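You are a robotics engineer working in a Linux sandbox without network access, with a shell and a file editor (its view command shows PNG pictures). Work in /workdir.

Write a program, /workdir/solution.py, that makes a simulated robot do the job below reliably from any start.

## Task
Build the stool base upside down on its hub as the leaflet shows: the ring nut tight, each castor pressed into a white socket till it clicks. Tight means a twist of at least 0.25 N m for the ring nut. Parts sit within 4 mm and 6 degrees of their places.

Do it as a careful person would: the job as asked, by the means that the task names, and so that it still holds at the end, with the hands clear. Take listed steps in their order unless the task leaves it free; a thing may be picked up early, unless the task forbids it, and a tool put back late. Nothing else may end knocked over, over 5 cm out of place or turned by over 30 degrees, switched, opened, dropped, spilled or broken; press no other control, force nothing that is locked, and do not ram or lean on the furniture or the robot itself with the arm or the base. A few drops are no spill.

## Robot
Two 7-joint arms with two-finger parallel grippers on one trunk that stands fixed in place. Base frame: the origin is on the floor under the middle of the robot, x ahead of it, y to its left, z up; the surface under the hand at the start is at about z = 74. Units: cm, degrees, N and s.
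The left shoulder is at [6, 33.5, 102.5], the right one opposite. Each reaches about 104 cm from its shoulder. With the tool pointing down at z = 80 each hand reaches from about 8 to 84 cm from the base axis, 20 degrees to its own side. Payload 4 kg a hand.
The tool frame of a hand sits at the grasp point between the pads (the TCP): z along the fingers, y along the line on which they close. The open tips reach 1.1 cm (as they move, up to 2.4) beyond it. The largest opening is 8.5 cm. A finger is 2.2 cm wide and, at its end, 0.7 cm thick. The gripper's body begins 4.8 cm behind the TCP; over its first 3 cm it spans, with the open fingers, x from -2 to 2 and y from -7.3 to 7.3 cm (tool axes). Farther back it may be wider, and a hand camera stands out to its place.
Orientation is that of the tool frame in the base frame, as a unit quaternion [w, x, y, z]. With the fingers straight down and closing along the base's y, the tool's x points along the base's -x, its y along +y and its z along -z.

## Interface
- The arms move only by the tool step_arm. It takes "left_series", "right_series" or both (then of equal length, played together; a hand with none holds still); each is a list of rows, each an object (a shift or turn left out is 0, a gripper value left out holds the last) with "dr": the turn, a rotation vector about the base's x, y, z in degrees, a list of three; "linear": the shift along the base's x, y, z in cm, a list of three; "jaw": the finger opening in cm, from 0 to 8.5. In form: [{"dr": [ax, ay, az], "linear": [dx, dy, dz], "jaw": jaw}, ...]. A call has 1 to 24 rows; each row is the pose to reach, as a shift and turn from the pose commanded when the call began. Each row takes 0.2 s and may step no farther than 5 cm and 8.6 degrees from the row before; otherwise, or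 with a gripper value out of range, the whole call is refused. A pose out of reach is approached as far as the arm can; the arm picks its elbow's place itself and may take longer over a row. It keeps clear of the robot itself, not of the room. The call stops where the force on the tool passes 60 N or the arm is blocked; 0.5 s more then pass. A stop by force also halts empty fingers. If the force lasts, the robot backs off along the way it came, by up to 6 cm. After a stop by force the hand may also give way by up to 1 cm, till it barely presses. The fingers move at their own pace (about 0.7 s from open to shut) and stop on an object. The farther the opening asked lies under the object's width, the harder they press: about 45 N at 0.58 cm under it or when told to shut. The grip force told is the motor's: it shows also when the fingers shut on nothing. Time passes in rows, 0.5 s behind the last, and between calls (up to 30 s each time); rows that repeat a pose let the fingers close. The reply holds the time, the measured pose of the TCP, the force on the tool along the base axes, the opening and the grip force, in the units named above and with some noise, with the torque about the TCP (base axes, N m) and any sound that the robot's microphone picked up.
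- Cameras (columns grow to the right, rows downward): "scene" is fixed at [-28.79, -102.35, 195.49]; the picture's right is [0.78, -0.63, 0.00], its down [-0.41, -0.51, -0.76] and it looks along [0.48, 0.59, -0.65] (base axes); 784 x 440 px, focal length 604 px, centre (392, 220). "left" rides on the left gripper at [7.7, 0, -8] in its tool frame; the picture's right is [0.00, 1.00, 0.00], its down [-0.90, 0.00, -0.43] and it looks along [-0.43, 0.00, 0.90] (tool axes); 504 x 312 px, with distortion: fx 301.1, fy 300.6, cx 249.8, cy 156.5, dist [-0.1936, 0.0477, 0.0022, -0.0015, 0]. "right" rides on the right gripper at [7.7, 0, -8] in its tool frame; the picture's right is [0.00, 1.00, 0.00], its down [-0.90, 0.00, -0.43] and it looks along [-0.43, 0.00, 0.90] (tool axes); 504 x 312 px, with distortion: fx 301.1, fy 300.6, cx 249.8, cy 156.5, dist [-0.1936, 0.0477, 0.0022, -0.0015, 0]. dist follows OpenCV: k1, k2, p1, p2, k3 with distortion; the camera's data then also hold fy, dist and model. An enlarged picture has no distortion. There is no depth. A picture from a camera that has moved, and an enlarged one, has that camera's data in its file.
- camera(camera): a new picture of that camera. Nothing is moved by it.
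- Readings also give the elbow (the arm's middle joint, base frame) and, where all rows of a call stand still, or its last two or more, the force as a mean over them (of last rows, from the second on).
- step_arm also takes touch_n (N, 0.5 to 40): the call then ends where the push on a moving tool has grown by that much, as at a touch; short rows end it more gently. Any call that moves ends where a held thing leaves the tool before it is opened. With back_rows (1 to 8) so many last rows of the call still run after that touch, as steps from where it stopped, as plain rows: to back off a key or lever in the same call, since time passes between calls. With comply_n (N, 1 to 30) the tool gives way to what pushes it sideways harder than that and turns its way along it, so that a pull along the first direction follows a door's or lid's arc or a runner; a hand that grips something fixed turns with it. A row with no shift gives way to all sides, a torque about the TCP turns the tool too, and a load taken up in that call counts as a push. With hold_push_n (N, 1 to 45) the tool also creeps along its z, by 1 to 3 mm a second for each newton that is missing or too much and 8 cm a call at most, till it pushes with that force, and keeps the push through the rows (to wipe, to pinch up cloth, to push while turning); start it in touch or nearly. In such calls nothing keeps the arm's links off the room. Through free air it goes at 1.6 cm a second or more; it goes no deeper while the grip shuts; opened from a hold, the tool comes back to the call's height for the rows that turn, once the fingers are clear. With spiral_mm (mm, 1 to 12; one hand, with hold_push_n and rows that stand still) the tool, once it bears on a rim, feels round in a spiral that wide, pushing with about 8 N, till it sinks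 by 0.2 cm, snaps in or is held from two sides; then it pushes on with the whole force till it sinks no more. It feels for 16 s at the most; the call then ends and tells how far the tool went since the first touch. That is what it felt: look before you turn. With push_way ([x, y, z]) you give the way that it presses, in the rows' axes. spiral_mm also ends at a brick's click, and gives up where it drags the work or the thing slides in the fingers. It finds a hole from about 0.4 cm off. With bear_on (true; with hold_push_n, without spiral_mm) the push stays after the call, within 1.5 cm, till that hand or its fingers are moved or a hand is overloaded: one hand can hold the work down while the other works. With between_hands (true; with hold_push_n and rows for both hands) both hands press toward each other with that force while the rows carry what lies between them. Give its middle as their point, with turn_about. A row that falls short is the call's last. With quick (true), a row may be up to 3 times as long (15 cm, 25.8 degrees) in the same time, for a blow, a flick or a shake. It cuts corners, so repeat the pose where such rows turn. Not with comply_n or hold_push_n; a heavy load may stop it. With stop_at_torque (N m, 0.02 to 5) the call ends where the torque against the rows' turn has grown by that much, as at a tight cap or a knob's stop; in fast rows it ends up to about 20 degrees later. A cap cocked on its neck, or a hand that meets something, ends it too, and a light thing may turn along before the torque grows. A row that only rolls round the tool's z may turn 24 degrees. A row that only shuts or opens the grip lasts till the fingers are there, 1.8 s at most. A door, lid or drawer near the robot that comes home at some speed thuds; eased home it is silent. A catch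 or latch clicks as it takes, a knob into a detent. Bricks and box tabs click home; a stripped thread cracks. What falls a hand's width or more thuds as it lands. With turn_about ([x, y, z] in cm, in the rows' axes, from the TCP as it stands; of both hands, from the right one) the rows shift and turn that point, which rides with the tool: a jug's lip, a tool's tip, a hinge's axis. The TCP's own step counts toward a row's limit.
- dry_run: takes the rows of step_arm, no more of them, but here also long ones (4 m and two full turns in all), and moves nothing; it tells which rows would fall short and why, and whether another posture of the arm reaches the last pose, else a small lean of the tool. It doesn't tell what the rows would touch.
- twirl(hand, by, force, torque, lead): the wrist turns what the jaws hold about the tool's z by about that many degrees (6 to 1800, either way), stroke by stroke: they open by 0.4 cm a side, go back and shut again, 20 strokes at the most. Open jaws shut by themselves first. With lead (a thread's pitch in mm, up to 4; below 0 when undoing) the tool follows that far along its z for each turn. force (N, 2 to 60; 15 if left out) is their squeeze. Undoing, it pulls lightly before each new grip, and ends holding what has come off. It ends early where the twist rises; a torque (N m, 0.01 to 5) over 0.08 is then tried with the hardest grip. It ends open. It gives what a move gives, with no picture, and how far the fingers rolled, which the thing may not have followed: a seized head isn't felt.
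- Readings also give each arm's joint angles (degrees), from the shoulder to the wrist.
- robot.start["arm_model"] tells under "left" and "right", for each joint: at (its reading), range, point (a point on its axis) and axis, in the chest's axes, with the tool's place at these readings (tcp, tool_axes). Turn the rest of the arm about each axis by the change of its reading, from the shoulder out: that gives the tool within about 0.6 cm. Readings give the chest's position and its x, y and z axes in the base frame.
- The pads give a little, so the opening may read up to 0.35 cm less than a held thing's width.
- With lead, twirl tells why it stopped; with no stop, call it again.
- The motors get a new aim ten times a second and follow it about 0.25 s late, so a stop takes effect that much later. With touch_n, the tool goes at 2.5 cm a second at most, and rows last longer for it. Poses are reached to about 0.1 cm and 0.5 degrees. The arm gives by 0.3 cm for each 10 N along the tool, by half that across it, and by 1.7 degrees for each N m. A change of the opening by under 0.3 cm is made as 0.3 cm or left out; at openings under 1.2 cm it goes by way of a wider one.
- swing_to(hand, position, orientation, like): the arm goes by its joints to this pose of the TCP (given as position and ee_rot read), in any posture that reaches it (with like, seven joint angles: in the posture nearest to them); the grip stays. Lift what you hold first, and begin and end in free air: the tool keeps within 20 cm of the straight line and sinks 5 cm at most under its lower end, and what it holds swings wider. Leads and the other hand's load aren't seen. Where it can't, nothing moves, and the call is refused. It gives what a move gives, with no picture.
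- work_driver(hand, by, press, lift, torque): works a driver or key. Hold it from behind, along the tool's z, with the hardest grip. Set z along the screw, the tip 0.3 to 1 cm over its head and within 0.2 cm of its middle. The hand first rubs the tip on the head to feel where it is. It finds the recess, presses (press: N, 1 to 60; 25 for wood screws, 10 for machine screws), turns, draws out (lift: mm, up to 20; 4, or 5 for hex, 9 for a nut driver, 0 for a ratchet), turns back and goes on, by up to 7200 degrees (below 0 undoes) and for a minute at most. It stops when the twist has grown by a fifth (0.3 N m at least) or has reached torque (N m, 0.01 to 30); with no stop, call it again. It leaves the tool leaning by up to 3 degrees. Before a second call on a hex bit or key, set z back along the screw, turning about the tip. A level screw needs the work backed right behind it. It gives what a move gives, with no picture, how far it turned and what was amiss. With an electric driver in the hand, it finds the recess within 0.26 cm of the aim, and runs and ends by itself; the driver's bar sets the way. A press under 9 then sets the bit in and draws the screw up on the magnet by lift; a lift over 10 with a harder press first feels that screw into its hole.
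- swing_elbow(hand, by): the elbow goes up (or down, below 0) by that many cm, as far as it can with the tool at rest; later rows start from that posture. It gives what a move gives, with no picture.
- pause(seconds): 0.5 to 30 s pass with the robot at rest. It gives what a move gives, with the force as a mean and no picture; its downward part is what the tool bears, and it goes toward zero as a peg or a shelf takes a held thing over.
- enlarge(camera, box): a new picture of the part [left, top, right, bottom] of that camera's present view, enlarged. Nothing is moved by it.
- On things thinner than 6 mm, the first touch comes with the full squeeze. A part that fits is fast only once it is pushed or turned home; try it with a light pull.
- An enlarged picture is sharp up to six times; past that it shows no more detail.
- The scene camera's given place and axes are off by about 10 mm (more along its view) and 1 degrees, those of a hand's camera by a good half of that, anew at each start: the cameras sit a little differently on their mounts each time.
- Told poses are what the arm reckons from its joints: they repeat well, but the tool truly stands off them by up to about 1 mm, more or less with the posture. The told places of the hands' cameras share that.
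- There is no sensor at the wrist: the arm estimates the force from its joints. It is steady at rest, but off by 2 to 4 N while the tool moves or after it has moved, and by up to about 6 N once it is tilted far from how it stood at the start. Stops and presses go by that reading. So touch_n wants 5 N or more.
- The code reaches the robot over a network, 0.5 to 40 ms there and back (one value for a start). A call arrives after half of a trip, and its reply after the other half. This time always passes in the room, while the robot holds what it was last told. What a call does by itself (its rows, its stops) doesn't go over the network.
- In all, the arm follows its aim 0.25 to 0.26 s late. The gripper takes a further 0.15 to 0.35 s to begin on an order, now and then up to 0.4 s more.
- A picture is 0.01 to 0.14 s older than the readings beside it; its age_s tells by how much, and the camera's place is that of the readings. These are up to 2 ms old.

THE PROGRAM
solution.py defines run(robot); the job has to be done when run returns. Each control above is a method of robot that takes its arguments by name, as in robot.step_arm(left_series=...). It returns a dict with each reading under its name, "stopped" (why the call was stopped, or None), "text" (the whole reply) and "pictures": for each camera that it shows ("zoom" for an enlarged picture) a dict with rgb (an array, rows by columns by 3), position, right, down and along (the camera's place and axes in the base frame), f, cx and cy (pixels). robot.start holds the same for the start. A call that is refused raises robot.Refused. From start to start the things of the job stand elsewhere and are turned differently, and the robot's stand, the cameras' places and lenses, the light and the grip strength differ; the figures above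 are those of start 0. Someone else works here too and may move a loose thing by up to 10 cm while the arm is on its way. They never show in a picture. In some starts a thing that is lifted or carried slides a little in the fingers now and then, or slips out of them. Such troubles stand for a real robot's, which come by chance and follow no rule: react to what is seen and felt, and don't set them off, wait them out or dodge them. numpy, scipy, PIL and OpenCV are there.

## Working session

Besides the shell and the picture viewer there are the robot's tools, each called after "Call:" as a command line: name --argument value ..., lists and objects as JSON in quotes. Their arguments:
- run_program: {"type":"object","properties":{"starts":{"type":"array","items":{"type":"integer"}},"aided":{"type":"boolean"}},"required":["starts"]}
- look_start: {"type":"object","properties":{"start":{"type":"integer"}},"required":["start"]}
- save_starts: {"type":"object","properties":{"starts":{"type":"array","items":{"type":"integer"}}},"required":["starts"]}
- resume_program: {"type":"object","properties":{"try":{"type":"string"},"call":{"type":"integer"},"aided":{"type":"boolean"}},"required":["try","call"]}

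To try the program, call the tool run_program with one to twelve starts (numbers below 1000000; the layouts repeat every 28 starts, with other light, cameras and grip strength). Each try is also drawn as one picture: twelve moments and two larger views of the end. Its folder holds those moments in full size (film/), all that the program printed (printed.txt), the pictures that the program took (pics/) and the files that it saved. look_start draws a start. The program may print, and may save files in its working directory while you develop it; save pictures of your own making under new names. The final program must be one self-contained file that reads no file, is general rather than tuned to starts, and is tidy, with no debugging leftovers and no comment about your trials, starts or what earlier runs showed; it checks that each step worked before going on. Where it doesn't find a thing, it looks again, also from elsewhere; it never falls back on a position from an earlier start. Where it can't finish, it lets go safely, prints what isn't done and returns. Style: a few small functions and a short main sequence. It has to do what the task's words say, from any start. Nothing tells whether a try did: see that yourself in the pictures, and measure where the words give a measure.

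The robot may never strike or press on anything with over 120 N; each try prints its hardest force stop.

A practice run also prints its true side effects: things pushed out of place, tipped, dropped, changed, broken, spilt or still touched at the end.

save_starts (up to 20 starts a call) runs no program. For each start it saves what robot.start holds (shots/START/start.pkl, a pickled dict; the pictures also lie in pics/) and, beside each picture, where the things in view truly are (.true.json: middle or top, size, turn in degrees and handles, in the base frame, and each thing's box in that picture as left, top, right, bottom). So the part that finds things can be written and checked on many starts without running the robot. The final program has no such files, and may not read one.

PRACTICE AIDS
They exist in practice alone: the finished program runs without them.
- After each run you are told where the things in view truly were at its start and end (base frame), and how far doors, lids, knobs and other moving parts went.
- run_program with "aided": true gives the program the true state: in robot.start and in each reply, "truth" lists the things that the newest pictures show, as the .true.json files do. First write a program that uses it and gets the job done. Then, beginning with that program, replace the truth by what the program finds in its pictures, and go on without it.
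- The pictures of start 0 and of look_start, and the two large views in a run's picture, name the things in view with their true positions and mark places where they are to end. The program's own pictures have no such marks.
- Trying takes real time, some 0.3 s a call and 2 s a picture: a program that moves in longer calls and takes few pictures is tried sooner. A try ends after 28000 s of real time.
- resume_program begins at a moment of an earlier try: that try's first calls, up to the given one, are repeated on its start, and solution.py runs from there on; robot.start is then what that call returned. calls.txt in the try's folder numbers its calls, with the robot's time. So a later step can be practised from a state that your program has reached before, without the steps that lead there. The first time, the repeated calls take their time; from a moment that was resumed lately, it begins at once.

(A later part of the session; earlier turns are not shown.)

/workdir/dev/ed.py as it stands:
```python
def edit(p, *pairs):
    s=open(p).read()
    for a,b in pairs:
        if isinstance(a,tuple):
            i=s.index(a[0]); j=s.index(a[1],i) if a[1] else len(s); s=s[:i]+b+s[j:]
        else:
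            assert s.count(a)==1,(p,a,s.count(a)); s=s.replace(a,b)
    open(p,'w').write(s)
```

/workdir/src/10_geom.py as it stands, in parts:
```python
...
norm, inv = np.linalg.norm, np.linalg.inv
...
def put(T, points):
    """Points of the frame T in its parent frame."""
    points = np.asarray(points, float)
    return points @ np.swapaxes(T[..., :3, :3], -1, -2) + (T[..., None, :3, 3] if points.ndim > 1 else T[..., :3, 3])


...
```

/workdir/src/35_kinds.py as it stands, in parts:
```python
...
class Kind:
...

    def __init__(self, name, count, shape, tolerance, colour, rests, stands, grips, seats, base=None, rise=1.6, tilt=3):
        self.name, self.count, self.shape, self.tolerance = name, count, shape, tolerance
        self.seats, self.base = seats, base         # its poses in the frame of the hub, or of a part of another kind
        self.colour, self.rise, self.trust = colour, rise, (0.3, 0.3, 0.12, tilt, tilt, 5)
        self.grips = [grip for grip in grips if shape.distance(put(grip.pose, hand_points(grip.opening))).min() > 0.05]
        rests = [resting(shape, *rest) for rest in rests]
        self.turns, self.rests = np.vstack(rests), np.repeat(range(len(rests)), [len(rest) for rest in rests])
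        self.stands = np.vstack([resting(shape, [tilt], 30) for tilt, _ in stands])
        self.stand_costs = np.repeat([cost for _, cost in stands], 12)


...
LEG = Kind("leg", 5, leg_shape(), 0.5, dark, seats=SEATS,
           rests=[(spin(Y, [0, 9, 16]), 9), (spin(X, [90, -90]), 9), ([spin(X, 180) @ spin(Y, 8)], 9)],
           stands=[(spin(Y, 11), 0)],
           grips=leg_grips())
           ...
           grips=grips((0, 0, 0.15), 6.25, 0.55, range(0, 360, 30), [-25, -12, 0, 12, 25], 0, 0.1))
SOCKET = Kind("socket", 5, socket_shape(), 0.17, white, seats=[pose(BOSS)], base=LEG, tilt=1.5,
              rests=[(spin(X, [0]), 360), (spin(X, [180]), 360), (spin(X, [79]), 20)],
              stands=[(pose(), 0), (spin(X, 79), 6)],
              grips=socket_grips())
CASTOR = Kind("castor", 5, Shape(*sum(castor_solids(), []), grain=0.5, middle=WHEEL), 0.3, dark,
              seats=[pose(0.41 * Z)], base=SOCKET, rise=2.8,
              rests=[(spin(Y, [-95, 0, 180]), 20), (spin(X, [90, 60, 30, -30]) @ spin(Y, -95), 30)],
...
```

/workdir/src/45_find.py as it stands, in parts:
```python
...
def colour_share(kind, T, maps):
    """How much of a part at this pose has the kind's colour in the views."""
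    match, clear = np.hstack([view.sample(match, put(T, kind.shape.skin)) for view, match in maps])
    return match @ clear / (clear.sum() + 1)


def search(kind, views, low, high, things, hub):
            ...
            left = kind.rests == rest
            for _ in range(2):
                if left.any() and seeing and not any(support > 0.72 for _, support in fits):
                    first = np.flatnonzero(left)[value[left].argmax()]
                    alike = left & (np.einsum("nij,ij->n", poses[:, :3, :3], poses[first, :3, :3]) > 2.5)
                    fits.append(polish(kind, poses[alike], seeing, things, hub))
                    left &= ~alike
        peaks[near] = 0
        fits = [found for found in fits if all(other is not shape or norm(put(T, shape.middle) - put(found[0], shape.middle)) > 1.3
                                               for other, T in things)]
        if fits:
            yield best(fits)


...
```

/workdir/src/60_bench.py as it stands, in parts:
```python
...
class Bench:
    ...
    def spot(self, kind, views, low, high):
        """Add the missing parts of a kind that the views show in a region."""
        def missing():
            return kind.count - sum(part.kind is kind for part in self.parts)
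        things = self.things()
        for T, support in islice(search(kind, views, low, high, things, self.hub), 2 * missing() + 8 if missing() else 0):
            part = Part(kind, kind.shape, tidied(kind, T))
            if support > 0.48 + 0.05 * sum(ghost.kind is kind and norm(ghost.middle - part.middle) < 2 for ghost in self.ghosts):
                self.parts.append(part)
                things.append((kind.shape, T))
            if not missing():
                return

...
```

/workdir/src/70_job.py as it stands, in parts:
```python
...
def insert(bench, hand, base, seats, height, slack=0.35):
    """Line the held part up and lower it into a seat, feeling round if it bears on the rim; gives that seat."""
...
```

```bash
cd /workdir && cat src/50_hand.py src/70_job.py
```

```text
# ---------------------------------------------------------------- hands

class Trouble(Exception):
    """A step didn't work out."""


TRAVEL_HEIGHT, HOVER = SURFACE + 19, 6.5
CLUTTER = SURFACE + 8.5         # how high things may reach whose place isn't known


class Hand:
    def __init__(self, robot, name):
        self.robot, self.name, self.side = robot, name, 1 if name == "left" else -1
        self.shoulder = SHOULDER * (1, self.side, 1)
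        self.post = tool_pose((38, 48 * self.side, 112), 0, 10)     # where it waits and watches
        self.mount, self.drift = pose(), pose()                     # the camera's error, and what is left of that at the post
        self.held, self.clicked = None, False
        self.read(robot.start)

    def read(self, reply):
        w, *turn = reply[self.name + "_ee_rot"]
        self.pose = pose(reply[self.name + "_position"], Rotation.from_quat([*turn, w]).as_rotvec(degrees=True))
        self.gap, self.joints = reply[self.name + "_finger_gap"], np.array(reply[self.name + "_joint angles"])
        self.force = np.array(reply[self.name + "_force"])
        self.clicked |= any(line.startswith("heard") and "snap" in line for line in reply["text"].splitlines())
        return reply

    def call(self, control, **arguments):
        try:
            return self.read(getattr(self.robot, control)(**arguments))
        except self.robot.Refused as why:
            raise Trouble(str(why)) from None

    def step(self, rows, **options):
        return self.call("step_arm", **{self.name + "_series": rows}, **options)

    def jaw(self, opening):
        if abs(opening - self.gap) > 0.15:
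            self.step([{"jaw": float(min(opening, 8.5))}])

    def move(self, T, pace=3.5, **options):
        """Go straight to a pose, at so many cm a row; tells why the move was stopped, if it was."""
        for _ in range(6):
            shift, turn = T[:3, 3] - self.pose[:3, 3], turn_between(self.pose, T)
            count = int(max(norm(shift) / pace, norm(turn) / 7)) + 1
            rows = [{"linear": (shift * k / count).tolist(), "dr": (turn * k / count).tolist()} for k in range(1, min(count, 24) + 1)]
            stopped = self.step(rows, **options)["stopped"]
            if stopped or count <= 24:
                return stopped

    def reach(self, T, within=0.5, **options):
        """Go straight to a pose and make sure of being there."""
        for tries in range(4):
            off = norm(T[:3, 3] - self.pose[:3, 3]) + norm(turn_between(self.pose, T)) / 10
            if off < max(within, (0, 0.16, 0.25, 0.5)[tries]):
                return
            if stopped := self.move(T, **options):
                raise Trouble(f"the {self.name} hand was stopped: {stopped}")
        raise Trouble(f"the {self.name} hand fell short")

    def above(self, T, height=TRAVEL_HEIGHT):
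        """Poses over the given ones at the height for swings, drawn in as far as the arm needs."""
        T = raised(T, np.maximum(height - T[..., 2, 3], 0))
        wrist = put(T, -HAND * Z) - self.shoulder
        spare = np.sqrt(np.maximum((UPPER + FORE - 3) ** 2 - wrist[..., 2:] ** 2, 0)) - norm(wrist[..., :2], axis=-1, keepdims=True)
        return pose(unit(wrist * (1, 1, 0)) * np.clip(spare, -15, 0)) @ T

    def posture(self, T, sink=0.0, height=TRAVEL_HEIGHT):
        """For poses that the tool comes down to, and sinks under: the joint angles above them, and the slack on the way."""
        (q, slack), *lower = (postures(self.side, P) for P in (self.above(T, height), T, raised(T, -sink)))
        for lower_q, lower_slack in lower:
            slack = np.where(abs(lower_q - q).max(-1) < 70, np.minimum(slack, lower_slack), -99)
        chosen = np.arange(len(T)), (np.minimum(slack, 15) - (0, 2, 2, 5, 5)).argmax(1)
        return q[chosen], slack[chosen]

    def effort(self, T):
        """How awkward it is to work at these poses; infinite where it can't be done."""
        lean, slack = angle(T[..., :3, 2], -Z), np.zeros(T.shape[:-2])
        near = (lean < 62) & (norm(put(T, -HAND * Z) - self.shoulder, axis=-1) < UPPER + FORE - 1)
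        if near.any():
            slack[near] = self.posture(raised(T[near], HOVER), HOVER)[1]
        return np.where(slack > 5, np.maximum(20 - slack, 0) / 6 + (lean / 45) ** 3, np.inf)

    def points(self):
        """Points all over the hand and what it holds, in the tool's frame."""
        load = [put(self.held.in_hand, self.held.shape.skin)] if self.held else []
        return np.vstack([hand_points(self.gap), *load])

    def sweep(self, T, grip):
        """Points that the hand passes as it comes down to a pose and shuts in a grip."""
        way = np.array([T, raised(T, HOVER), (raised(T, HOVER) + self.above(T)) / 2, self.above(T)])
        return np.vstack([put(T, hand_points(grip.width)), *put(way, hand_points(grip.opening))])

    def pose_at(self, joints):
        start = self.robot.start
        return frame(start["chest position"], start["chest axes"]) @ forward(start["arm_model"][self.name], joints)

    def swing(self, T, joints, splits=4):
        """Go to a pose by the joints, in shorter legs if the robot won't do it in one."""
        x, y, z, w = Rotation.from_matrix(T[:3, :3]).as_quat()
        try:
            reply = self.call("swing_to", hand=self.name, position=T[:3, 3].tolist(), orientation=[w, x, y, z], like=joints.tolist())
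        except Trouble:
            if not splits:
                raise
            halfway = (self.joints + joints) / 2
            self.swing(self.pose_at(halfway[None])[0], halfway, splits - 1)
            return self.swing(T, joints, splits - 1)
        if reply["stopped"]:
            raise Trouble(f"the {self.name} arm's swing was stopped: {reply['stopped']}")

    def route(self, joints, lift, things):
        """The room on a swing to these joint angles, with the arm drawn up halfway by so many degrees, and its angles there."""
        halfway = (self.joints + joints) / 2 - lift * np.eye(7)[1]
        path = self.pose_at(np.vstack([np.linspace(self.joints, halfway, 9), np.linspace(halfway, joints, 9)])[1:-1])
        points = put(path, self.points())
        return min(clearance(points, things, 2.5).min(), points[..., 2].min() - CLUTTER) - lift / 50, lift, halfway

    def travel(self, T, things, sink=0.0):
        """Rise, swing over as high as the things ask for, and come down to a pose."""
        for height in (TRAVEL_HEIGHT, TRAVEL_HEIGHT + 7):
            self.reach(self.above(self.pose, height), 1.5)
            joints = self.posture(T[None], sink, height)[0][0]
            room, lift, halfway = max(self.route(joints, lift, things) for lift in (0, 12, 25, 40))
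            if room > 1:
                break
        if lift:
            self.swing(self.pose_at(halfway[None])[0], halfway)
        self.swing(self.above(T, height), joints)
        self.reach(T)

    def viewpoint(self, point, distance, heading, slant, things):
        """A pose from which the camera sees a point, as nearly as may be toward a heading and at a slant from the vertical."""
        aside, steeper = (a.ravel() for a in np.meshgrid(np.arange(-180, 180, 10), np.arange(-20, 21, 5)))
        T = tool_pose((0, 0, 0), heading + aside, slant + steeper - LENS_TILT)
        T = pose(point - put(T @ LENS, distance * Z)) @ T
        cost = 0.3 * abs(aside) + abs(steeper) + np.where(self.posture(T)[1] > 6, 0, np.inf)
        for i in np.argsort(cost)[:np.isfinite(cost).sum()]:
            if clearance(put(T[i], self.points()), things).min() > 2.5:
                return T[i]
        raise Trouble(f"the {self.name} camera can't get a view")

    def look(self, point=None, radius=0.0):
        """The camera's whole view, or the ball round a point, as sharp as it can be had."""
        lens = self.robot.start["pictures"][self.name]
        size = np.array(lens["rgb"].shape[1::-1], float)
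        centre = half = size / 2
        self.call("pause", seconds=0.5)
        if self.held and self.gap < 1:
            raise Trouble(f"the {self.held.kind.name} has slipped out")
        if point is not None:
            seen = put(inv(self.pose @ LENS @ self.mount), point)
            ray = np.clip(seen[:2] / max(seen[2], 1), -1, 1)
            pixel = ray * lens["f"] * (1 + np.polyval([lens["dist"][1], lens["dist"][0], 0], ray @ ray)) + (lens["cx"], lens["cy"])
            half = half * np.clip(radius * lens["f"] / norm(seen) / half[1], 1 / 6, 1)
            centre = np.clip(pixel, half, size - half)
        spans = [(-1, 0.05), (-0.05, 1)] if half[0] > size[0] / 8 else [(-1, 1)]
        boxes = [np.round(centre + half * np.transpose([across, down])).ravel().tolist() for down in spans for across in spans]
        return View(self, [self.robot.enlarge(camera=self.name, box=box)["pictures"]["zoom"] for box in boxes])




# ---------------------------------------------------------------- the job

YAWS = spin(Z, np.arange(0, 360, 15))
TWIST = 0.5     # N m, for the ring nut


def lower(hand, goal):
    """Lower the held part toward its goal till it bears on something; tells how far over the goal it is then."""
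    hand.move(raised(goal @ inv(hand.held.in_hand), -0.25), 0.25, touch_n=10)
    return (hand.pose @ hand.held.in_hand - goal)[2, 3]


def insert(bench, hand, base, seats, height, slack=0.35):
    """Line the held part up and lower it into a seat, feeling round if it bears on the rim; gives that seat."""
    for attempt in range(3):
        seat = bench.line_up(hand, base, seats, height)
        if (left := lower(hand, base.pose @ seat)) > slack and attempt:
            hand.step([{}] * 2, hold_push_n=10, spiral_mm=3, push_way=[0, 0, -1])
            left = lower(hand, base.pose @ seat)
        if left < slack or hand.clicked:
            return seat
        hand.move(raised(hand.pose, height), 0.5, touch_n=20)
    raise Trouble(f"the {hand.held.kind.name} wouldn't go in")


def press(hand):
    """Press the held part down, harder each time, till it clicks. The aim leans inward, as the arm gives outward."""
    way = 0.15 * unit((hand.shoulder - hand.pose[:3, 3]) * (1, 1, 0)) - Z
    for preload, force in ((0, 25), (0, 40), (1, 40)):
        if preload and not hand.clicked:
            hand.step([{"linear": (preload * way).tolist()}])
        if not hand.clicked:
            hand.step([{"linear": (0.3 * k * way).tolist()} for k in range(1, 25)], touch_n=force)
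    if not hand.clicked:
        raise Trouble(f"the {hand.held.kind.name} didn't click")


def back_off(hand):
    hand.reach(raised(hand.pose, HOVER), pace=2)
    hand.jaw(8.5)


def confirm(bench, hand, part, base, seat):
    """Make sure, from other sides too if need be, that a part is seen in its seat."""
    for heading in (None, -40, 150):
        part.pose = base.pose @ seat
        if heading:
            bench.face(hand, part.middle, 28, heading, 25)
        views = bench.register(base, bench.sight(hand, part.middle, part.shape.radius + 3), part, part.pose)
        if bench.inspect(part, views, 0.48) and part.sits_at(base.pose @ seat):
            return
    raise Trouble(f"the {part.kind.name} doesn't sit in its place")


def leave(bench, hand, base, seat):
    """Let go of a part, lift the hand and make sure that it has stayed in its seat; gives it."""
    part = hand.held
    bench.let_go(hand)
    back_off(hand)
    confirm(bench, hand, part, base, seat)
    return part


def clear_seats(bench):
    """Move aside what lies where the legs are to go."""
    for _ in range(8):
        blockers = bench.in_the_way(put(bench.hub @ SEATS, LEG.shape.skin), 2, *bench.loose(LEG))
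        if not any(bench.set_aside(part) for part in blockers):
            return


def fit_leg(bench):
    clear_seats(bench)
    _, hand, _, _, goal = bench.fetch(LEG, np.array([bench.hub @ seat for _, seat in bench.vacancies(LEG)]))
    seat = insert(bench, hand, bench.hub_part, inv(bench.hub) @ goal[None], 4.3)
    leave(bench, hand, bench.hub_part, seat).fitted = True


def lay_plate(bench):
    hand = bench.fetch(PLATE, bench.hub @ YAWS).hand
    leave(bench, hand, bench.hub_part, insert(bench, hand, bench.hub_part, YAWS, 4)).fitted = True


def start_nut(bench):
    """Lay the ring nut on the thread, unless it is there; gives it."""
    for nut in bench.loose(NUT):
        if norm(nut.middle - put(bench.hub, (NUT_LOOSE + NUT_HOME) / 2 * Z)) < 0.8:
            return nut
    seats = raised(YAWS, NUT_LOOSE + 0.2)
    hand = bench.fetch(NUT, bench.hub @ seats).hand
    return leave(bench, hand, bench.hub_part, raised(insert(bench, hand, bench.hub_part, seats, 2), -0.2))


def screw_nut(bench):
    nut = start_nut(bench)
    grips = tool_pose(put(bench.hub, (NUT_LOOSE + 1.4) * Z), np.arange(0, 360, 30))
    _, hand, T = min(((effort, hand, T) for hand in bench.hands for effort, T in zip(hand.effort(grips), grips)), key=lambda way: way[0])
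    bench.go(hand, raised(T, 4), 4)
    hand.jaw(7.6)
    hand.reach(T, 0.15, pace=0.5, touch_n=12)
    if not any("torque" in str(hand.call("twirl", hand=hand.name, by=720, force=15, torque=TWIST, lead=2.5)["stopped"]) for _ in range(4)):
        raise Trouble("the ring nut doesn't get tight")
    back_off(hand)
    confirm(bench, hand, nut, bench.hub_part, NUT.seats[0])
    nut.fitted = True


def fit_socket(bench):
    leg, seat = bench.vacancies(SOCKET)[0]
    seats = raised(seat @ YAWS, 1)          # the fingers let it drop the last bit
    hand = bench.fetch(SOCKET, leg.pose @ seats).hand
    leave(bench, hand, leg, raised(insert(bench, hand, leg, seats, 1.8, 0.45), -1)).fitted = True


def fit_castor(bench):
    socket, seat = bench.vacancies(CASTOR)[0]
    _, hand, castor, _, _ = bench.fetch(CASTOR, socket.pose @ seat @ YAWS)
    seat = insert(bench, hand, socket, seat @ YAWS, 2.7, 0.8)
    press(hand)
    bench.let_go(hand)
    castor.pose, castor.fitted = socket.pose @ seat, True
    back_off(hand)


def persist(bench, step, kind=None):
    """Do a step, as long as it is still called for; after a trouble, sort things out and try again."""
    for bench.setbacks in range(10):
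        try:
            if bench.setbacks:
                bench.recover()
            if kind is None or bench.vacancies(kind):
                step(bench)
            return
        except Trouble as trouble:
            print(f"{step.__name__}: {trouble}")
    raise Trouble(f"{step.__name__} failed time and again")


STEPS = ((LEG, fit_leg), (PLATE, lay_plate), (NUT, screw_nut), (SOCKET, fit_socket), (CASTOR, fit_castor))


def run(robot):
    bench = Bench(robot)
    try:
        persist(bench, Bench.survey)
        for kind, step in STEPS:
            while bench.vacancies(kind):
                persist(bench, step, kind)
        print("The stool base is built.")
    except Trouble as trouble:
        left = [f"{count} x {kind.name}" for kind, _ in STEPS if (count := kind.count - len(bench.fitted(kind)))]
        print(f"Gave up, as {trouble}. Not fitted: {', '.join(left)}.")
    for hand in bench.hands:
        with suppress(Trouble):
            bench.release(hand)
        with suppress(Trouble):
            bench.park(hand)
```

```bash
cd /workdir && python3 - <<'EOF'
import sys
sys.path.insert(0,'dev')
from ed import edit
edit('src/45_find.py',
 ("""        fits = [found for found in fits if all(other is not shape or norm(put(T, shape.middle) - put(found[0], shape.middle)) > 1.3
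                                               for other, T in things)]
""",
"""        known = [put(T, shape.middle) for other, T in things if other is shape]
        fits = [(T, support) for T, support in fits
                if colour_share(kind, T, maps) > 0.15 and all(norm(put(T, shape.middle) - middle) > 1.3 for middle in known)]
"""))
edit('src/35_kinds.py',
 ("seats, base=None, rise=1.6, tilt=3):", "seats, base=None, rise=1.6, tilt=3, least=0.56):"),
 ("        self.colour, self.rise, self.trust = colour, rise, (0.3, 0.3, 0.12, tilt, tilt, 5)\n",
  "        self.colour, self.rise, self.trust = colour, rise, (0.3, 0.3, 0.12, tilt, tilt, 5)\n"
  "        self.least = least                          # the share of its outline that has to be seen for a find\n"),
 ("base=LEG, tilt=1.5,", "base=LEG, tilt=1.5, least=0.5,"),
 ("base=SOCKET, rise=2.8,", "base=SOCKET, rise=2.8, least=0.5,"))
edit('src/60_bench.py', ("if support > 0.48 + 0.05 * sum(", "if support > kind.least + 0.05 * sum("))
EOF
bash build.sh dev/dbg.py; cat dev/all.sh; cat dev/dbg.py; nproc; cat build.sh
```

```text
ok 3.8s
cd /workdir/dev; python3 t_all.py 0 1 2 3 4 5 6 > /tmp/a.txt 2>&1 & cd /workdir/dev; python3 t_all.py 7 8 9 10 11 12 15 >/tmp/b.txt 2>&1; wait; cat /tmp/a.txt /tmp/b.txt
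python3 -c "
import pickle,glob;from show import grid
I=[(s,i) for s in [*range(13),15] for i in pickle.load(open(f'/tmp/all{s}.pkl','rb'))[1]]
I and grid([i for s,i in I],3,'../v/a.png',[s for s,i in I])"


# ======== development aids (not part of the final program)
import time as _time, sys as _sys, traceback as _tb, pickle as _pk
np.set_printoptions(precision=2, suppress=True, linewidth=200)
_CAP = 6000
_D = dict(n=0, t=0.0, t0=_time.time(), pic=0)
def _say(*a): print('[%d %.0fs %.0f]' % (_D['n'], _D['t'], _time.time() - _D['t0']), *a, flush=True)
def _nm(shape): return next((k.name for k in KINDS if k.shape is shape), 'hub' if shape is HUB else 'wheels' if shape is WHEELS else 'other')
def _ps(T): return '%s r%s' % (T[:3, 3], turn_between(pose(), T).round(1))
_LOG = open('log.txt', 'w')
def _log(*a): print('[%d %.0fs %.0f]' % (_D['n'], _D['t'], _time.time() - _D['t0']), *a, file=_LOG, flush=True)
_call = Hand.call
def _dcall(self, control, **k):
    if _time.time() - _D['t0'] > _CAP or _D['t'] > 3600: raise KeyboardInterrupt('cap')
    try: r = _call(self, control, **k)
    except Trouble as e: _log('REFUSED', self.joints.round(), np.round(k.get('like', 0)), bool(self.held)); raise
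    _D['n'] += 1; _D['t'] = r.get('time_s', _D['t'])
    if _sys._getframe(2).f_code.co_name == 'press': _D['F'] = _D.get('F', 0) + 1
    if control not in ('enlarge', 'pause'):
        o = {a: b for a, b in k.items() if not a.endswith('series') and a not in ('position', 'orientation', 'like', 'hand')}
        rows = k.get(self.name + '_series', [])
        extra = [l for l in r['text'].split('\n') if l.strip() and ('click' in l or not l.startswith(('left_', 'right_', 'chest', 'time_s', 'stops so', 'stopped'))) and 'joints allow' not in l] + [str(r['stopped'] or '')[:150]]
        _log(self.name[0], control[:5], len(rows), {a: np.round(b, 2).tolist() for a, b in rows[-1].items()} if rows else '', o or '', '->', self.pose[:3, 3], 'g', self.gap, 'F', self.force, 'q', self.joints.round().astype(int) if control == 'swing_to' else '', ' | '.join(extra)[:500])
    return r
Hand.call = _dcall
_vinit = View.__init__
def _dvinit(self, hand, tiles):
    _vinit(self, hand, tiles); _D['n'] += len(tiles); self.n = _D['n']
    _pk.dump(dict(hand=hand.name, pose=hand.pose, gap=hand.gap, mount=hand.mount, tiles=[{**t, 'rgb': cv2.imencode('.jpg', t['rgb'], [1, 96])[1]} for t in tiles]), open('view%04d.pkl' % self.n, 'wb'))
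View.__init__ = _dvinit
_FITS = open('fits.pkl', 'wb')
def _logfit(_fit):
  def f(shape, T, views, others=(), *a, **k):
    R, s = _fit(shape, T, views, others, *a, **k)
    fr = _sys._getframe(1)
    while fr.f_code.co_name in ('<listcomp>', '<genexpr>', 'best'): fr = fr.f_back
    who = fr.f_code.co_name
    if who not in ('polish', 'pads_seen', 'track'):
        _log('  ' + _fit.__name__, who, _nm(shape), [v.n for v in views], 'sup %.2f' % s, 'moved', put(R, shape.middle) - put(T, shape.middle), turn_between(T, R).round(1))
        _pk.dump(dict(n=_D['n'], who=who, name=_nm(shape), T0=T, T=R, sup=s, views=[(v.n, v.camera) for v in views], args=(a, k),
                      others=[(_nm(o), P) for o, P in others or ()]), _FITS); _FITS.flush()
    return R, s
  return f
fit, track = _logfit(fit), _logfit(track)
def _wrap(cls, name, after):
    f = getattr(cls, name) if cls else globals()[name]
    def g(*a, **k):
        t = _time.time(); r = f(*a, **k); after(r, _time.time() - t, *a, **k); return r
    setattr(cls, name, g) if cls else globals().__setitem__(name, g)
def _state(b): 
    _pk.dump(dict(hub=b.hub, mounts=[h.mount for h in b.hands], drifts=[h.drift for h in b.hands], posts=[h.post for h in b.hands], held=[b.parts.index(h.held) if h.held else None for h in b.hands],
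                  parts=[{**{a: v for a, v in vars(p).items() if a not in ('kind', 'shape')}, 'kind': p.kind.name} for p in b.parts]), open('state%04d.pkl' % _D['n'], 'wb'))
_wrap(Bench, 'survey', lambda r, t, b: (_say('survey', _ps(b.hub), [len(b.loose(k)) for k in KINDS], 'drift', *[h.drift[:3, 3] for h in b.hands]), _state(b)))
_wrap(Bench, 'spot', lambda r, t, b, kind, *a: _log('spot', kind.name, '%.0fs' % t, [(p.middle, int(angle(p.pose[:3, 2], Z))) for p in b.loose(kind)]))
_wrap(Bench, 'plan', lambda r, t, b, part, start, goals: _sys._getframe(2).f_code.co_name == 'fetch' and _log('plan', part.kind.name, part.middle, len(goals), '%.1fs' % t, r and ('%.1f' % r.cost, r.hand.name, r.goal[:3, 3], 'lean %.0f %.0f' % tuple(angle((P @ r.grip.pose)[:3, 2], -Z) for P in (part.pose, r.goal)))))
_wrap(Bench, 'set_aside', lambda r, t, b, part, *a: (_log('aside', part.kind.name, r, part.middle), _D.__setitem__('aside', _D.get('aside', '') + part.kind.name[0] * bool(r))))
_wrap(Bench, 'look_for', lambda r, t, b, kind, near: _say('look_for', kind.name, near))
_wrap(Bench, 'line_up', lambda r, t, b, hand, *a: (_log('lined up', hand.held.kind.name, _ps(r)), _state(b)))
_wrap(Bench, 'let_go', lambda r, t, b, hand: _state(b))
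_wrap(None, 'press', lambda r, t, hand: _log('press', _D['F']))
_wrap(None, 'with_stem', lambda r, t, T, *a: _log('  stem', turn_between(T, r).round()))
_wrap(None, 'lower', lambda r, t, hand, *a, **k: (_say if r > (0.8 if hand.held.kind is CASTOR else 0.35) else _log)('lower', hand.held.kind.name, hand.name[0], '%.2f' % r, hand.force))
_fetch = Bench.fetch
def _dfetch(b, *a): _state(b); _log('FETCH', a[0].name); return _fetch(b, *a)
Bench.fetch = _dfetch
_print = print
def print(*a, **k):
    if not k: _print('[%d %.0fs]' % (_D['n'], _D['t']), *[x.replace('the commanded pose is now the measured one', '').replace('was stopped: stopped', '') for x in a], flush=True); _log('TROUBLE', *a)
    else: _print(*a, **k)
_BENCH = []
_binit = Bench.__init__
def _dbinit(b, robot):
    _BENCH.append(b)
    if robot.start.get('time_s', 0) > 0:
        folder, n = open('/workdir/dev/resume.txt').read().split()
        robot.start = {**_pk.load(open('/workdir/shots/%s/start.pkl' % folder.split('start')[1], 'rb')), **{k: v for k, v in robot.start.items() if k != 'pictures'}}
        _binit(b, robot); S = _pk.load(open('/workdir/runs/%s/state%04d.pkl' % (folder, int(n)), 'rb')); b.set_hub(S['hub']); _D['n'] = int(n)
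        for d in S['parts']:
            kind = next(k for k in KINDS if k.name == d['kind']); p = Part(kind, kind.shape, d['pose']); vars(p).update({k: v for k, v in d.items() if k != 'kind'}); b.parts.append(p)
        for h, m, post, held in zip(b.hands, S['mounts'], S['posts'], S['held']): h.mount, h.post, h.held = m, post, None if held is None else b.parts[held]
        for h, drift in zip(b.hands, S['drifts']): h.drift = drift
        Bench.survey = lambda b: None
    else: _binit(b, robot)
Bench.__init__ = _dbinit
_run = run
def run(robot):
    try: _run(robot)
    except BaseException: print(' '.join('%s:%d' % (f.name, f.lineno) for f in _tb.extract_tb(_sys.exc_info()[2])), repr(_sys.exc_info()[1]))
    _say('end', [len(_BENCH[0].fitted(k)) for k in KINDS], 'aside', _D.get('aside'), 'presses', _D.get('F')); _state(_BENCH[0]); import resource; _log('cpu', resource.getrusage(0)[:3])
2
cd /workdir; cat src/*.py "$@" > solution.py; python3 -c "
import time;t=time.time();exec(open('solution.py').read().split('# ======== dev')[0]);print('ok %.1fs'%(time.time()-t))"
```

```bash
cd /workdir && bash dev/all.sh 2>&1 | tail -60; cat dev/t_all.py
```

```text
0  | pla 78 | rin 94 | leg 83 81 83 *14 75 83 | cas 71 70 70 *0 72 76 | soc 68 67 68 69 66 28s
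1  | pla 90 | rin 96 | leg 80 84 79 79 72 | cas 70 67 ?65(0.8 54/95) *34 *30 *33 61 70 | soc 67 66 61 64 62 21s
2  | pla 78 | rin 83 | leg 74 76 74 61 *0 74 | cas 63 57 65 ?62(0.7 55/95) 65 | soc 65 62 68 63 63 21s
3  | pla 88 | rin 98 | leg 87 89 81 87 91 | cas 63 73 71 68 69 | soc 69 65 61 65 66 19s
4  | pla 87 | rin 97 | leg 88 88 87 81 86 | cas 74 72 72 69 *0 *3 *17 *0 *0 *28 *31 *32 *27 64 | soc 67 64 69 69 ?63(0.3 14/0) 22s
5  | pla 88 | rin 95 | leg 82 78 71 84 ?17 79 | cas 69 53 70 73 67 | soc 68 66 71 62 *0 82 20s
6  | pla 85 | rin 92 | leg 81 83 68 76 65 | cas 71 71 68 ?61(1.7 74/171) 71 | soc 66 68 60 67 60 21s
7  | pla 91 | rin 94 | leg 86 84 85 78 83 | cas 76 ?68(0.8 55/95) 68 74 ?45 *47 *10 *46 *16 *39 *32 *34 *8 *34 *54(65.6 52/153) MISS[66.4, -36.9, 77.2] | soc 66 68 66 63 74 24s
8  | pla 90 | rin 94 | leg 86 90 83 85 *13 89 | cas 72 72 68 72 68 | soc 71 67 64 69 63 20s
9  | pla 81 | rin 94 | leg 82 85 82 85 83 | cas ?36 65 ?57(0.8 53/95) 60 ?63(0.7 58/95) *16 *12 71 | soc 64 69 ?66(0.3 13/0) 69 67 22s
10  | pla 89 | rin 95 | leg 84 85 88 87 90 | cas 70 71 64 67 71 | soc 64 64 62 59 59 19s
11  | pla 79 | rin 82 | leg 80 52 *44 65 72 *0 88 | cas 65 64 58 59 61 | soc 61 61 60 61 57 22s
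12  | pla 80 | rin 94 | leg 55 85 84 85 87 | cas 70 67 *0 ?58(0.7 56/94) ?61(0.8 53/95) 74 | soc 61 59 65 63 ?64(0.3 12/0) 20s
15  | pla 88 | rin 89 | leg 80 84 77 82 81 | cas 56 68 70 63 *22 66 | soc 63 64 63 64 57 30s
from lib import *
import lib,itertools
J=jig();out={}
for st in map(int,sys.argv[1:]):
    hub,views,tr,hands,L=world(st);things=[(s,hub@T) for s,T in J]+[(HUB,hub)];out[st]=[];txt='';t0=time.time();ims=[]
    for k in KINDS:
        lo,hi=hub[:3,3]+(-25,-62,0),hub[:3,3]+(24,55,TABLE+k.rise);txt+=' | '+k.name[:3];found=0;left=[t for t in tr if NAMES[t['name']]==k.name]
        for T,sup in itertools.islice(search(k,views,lo,hi,things,hub),2*k.count+8):
            m=put(T,(k.shape.low+k.shape.high)/2);t=min(left,key=lambda t:norm(m-t['centre']),default=None);d=norm(m-t['centre']) if t else 0;dt=angle(T[:3,2],Z)-t['tilt'] if t else 0;ok=d<.5 and abs(dt)<12
            txt+=' %s%.0f'%('' if ok else '*' if d>2 else '?',sup*100)
            if sup>.48:
                things.append((k.shape,T));out[st].append((k.name,T,sup));found+=1
                if d<2 and t: left=[x for x in left if x is not t]
                if not ok:
                    txt+='(%.1f %.0f/%s)'%(d,angle(T[:3,2],Z),t['tilt']);vs=sorted(views,key=lambda v:-len(visible_edges(k.shape,T,v,()))/norm(v.camera[:3,3]-T[:3,3]))[:3]
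                    ims.append(np.hstack([cv2.resize(draw(v,[(k.shape,T)],(m,k.shape.radius*1.4),3),(170,170),interpolation=cv2.INTER_AREA) for v in vs]))
                if found==k.count: break
        for t in left: txt+=' MISS%s'%t['centre']
    print(st,txt,'%.0fs'%(time.time()-t0),flush=True)
    pickle.dump((out[st],ims),open(f'/tmp/all{st}.pkl','wb'))
```

```bash
cd /workdir && python3 - <<'EOF'
import sys
sys.path.insert(0,'dev')
from ed import edit
edit('src/35_kinds.py',
 ("seats, base=None, rise=1.6, tilt=3, least=0.56):", "seats, base=None, rise=1.6, tilt=3):"),
 ("        self.least = least                          # the share of its outline that has to be seen for a find\n", ""),
 ("base=LEG, tilt=1.5, least=0.5,", "base=LEG, tilt=1.5,"),
 ("base=SOCKET, rise=2.8, least=0.5,", "base=SOCKET, rise=2.8,"))
edit('src/60_bench.py', ("if support > kind.least + 0.05 * sum(", "if support > 0.5 + 0.05 * sum("))
EOF
bash build.sh dev/dbg.py
```

```text
ok 3.9s
```

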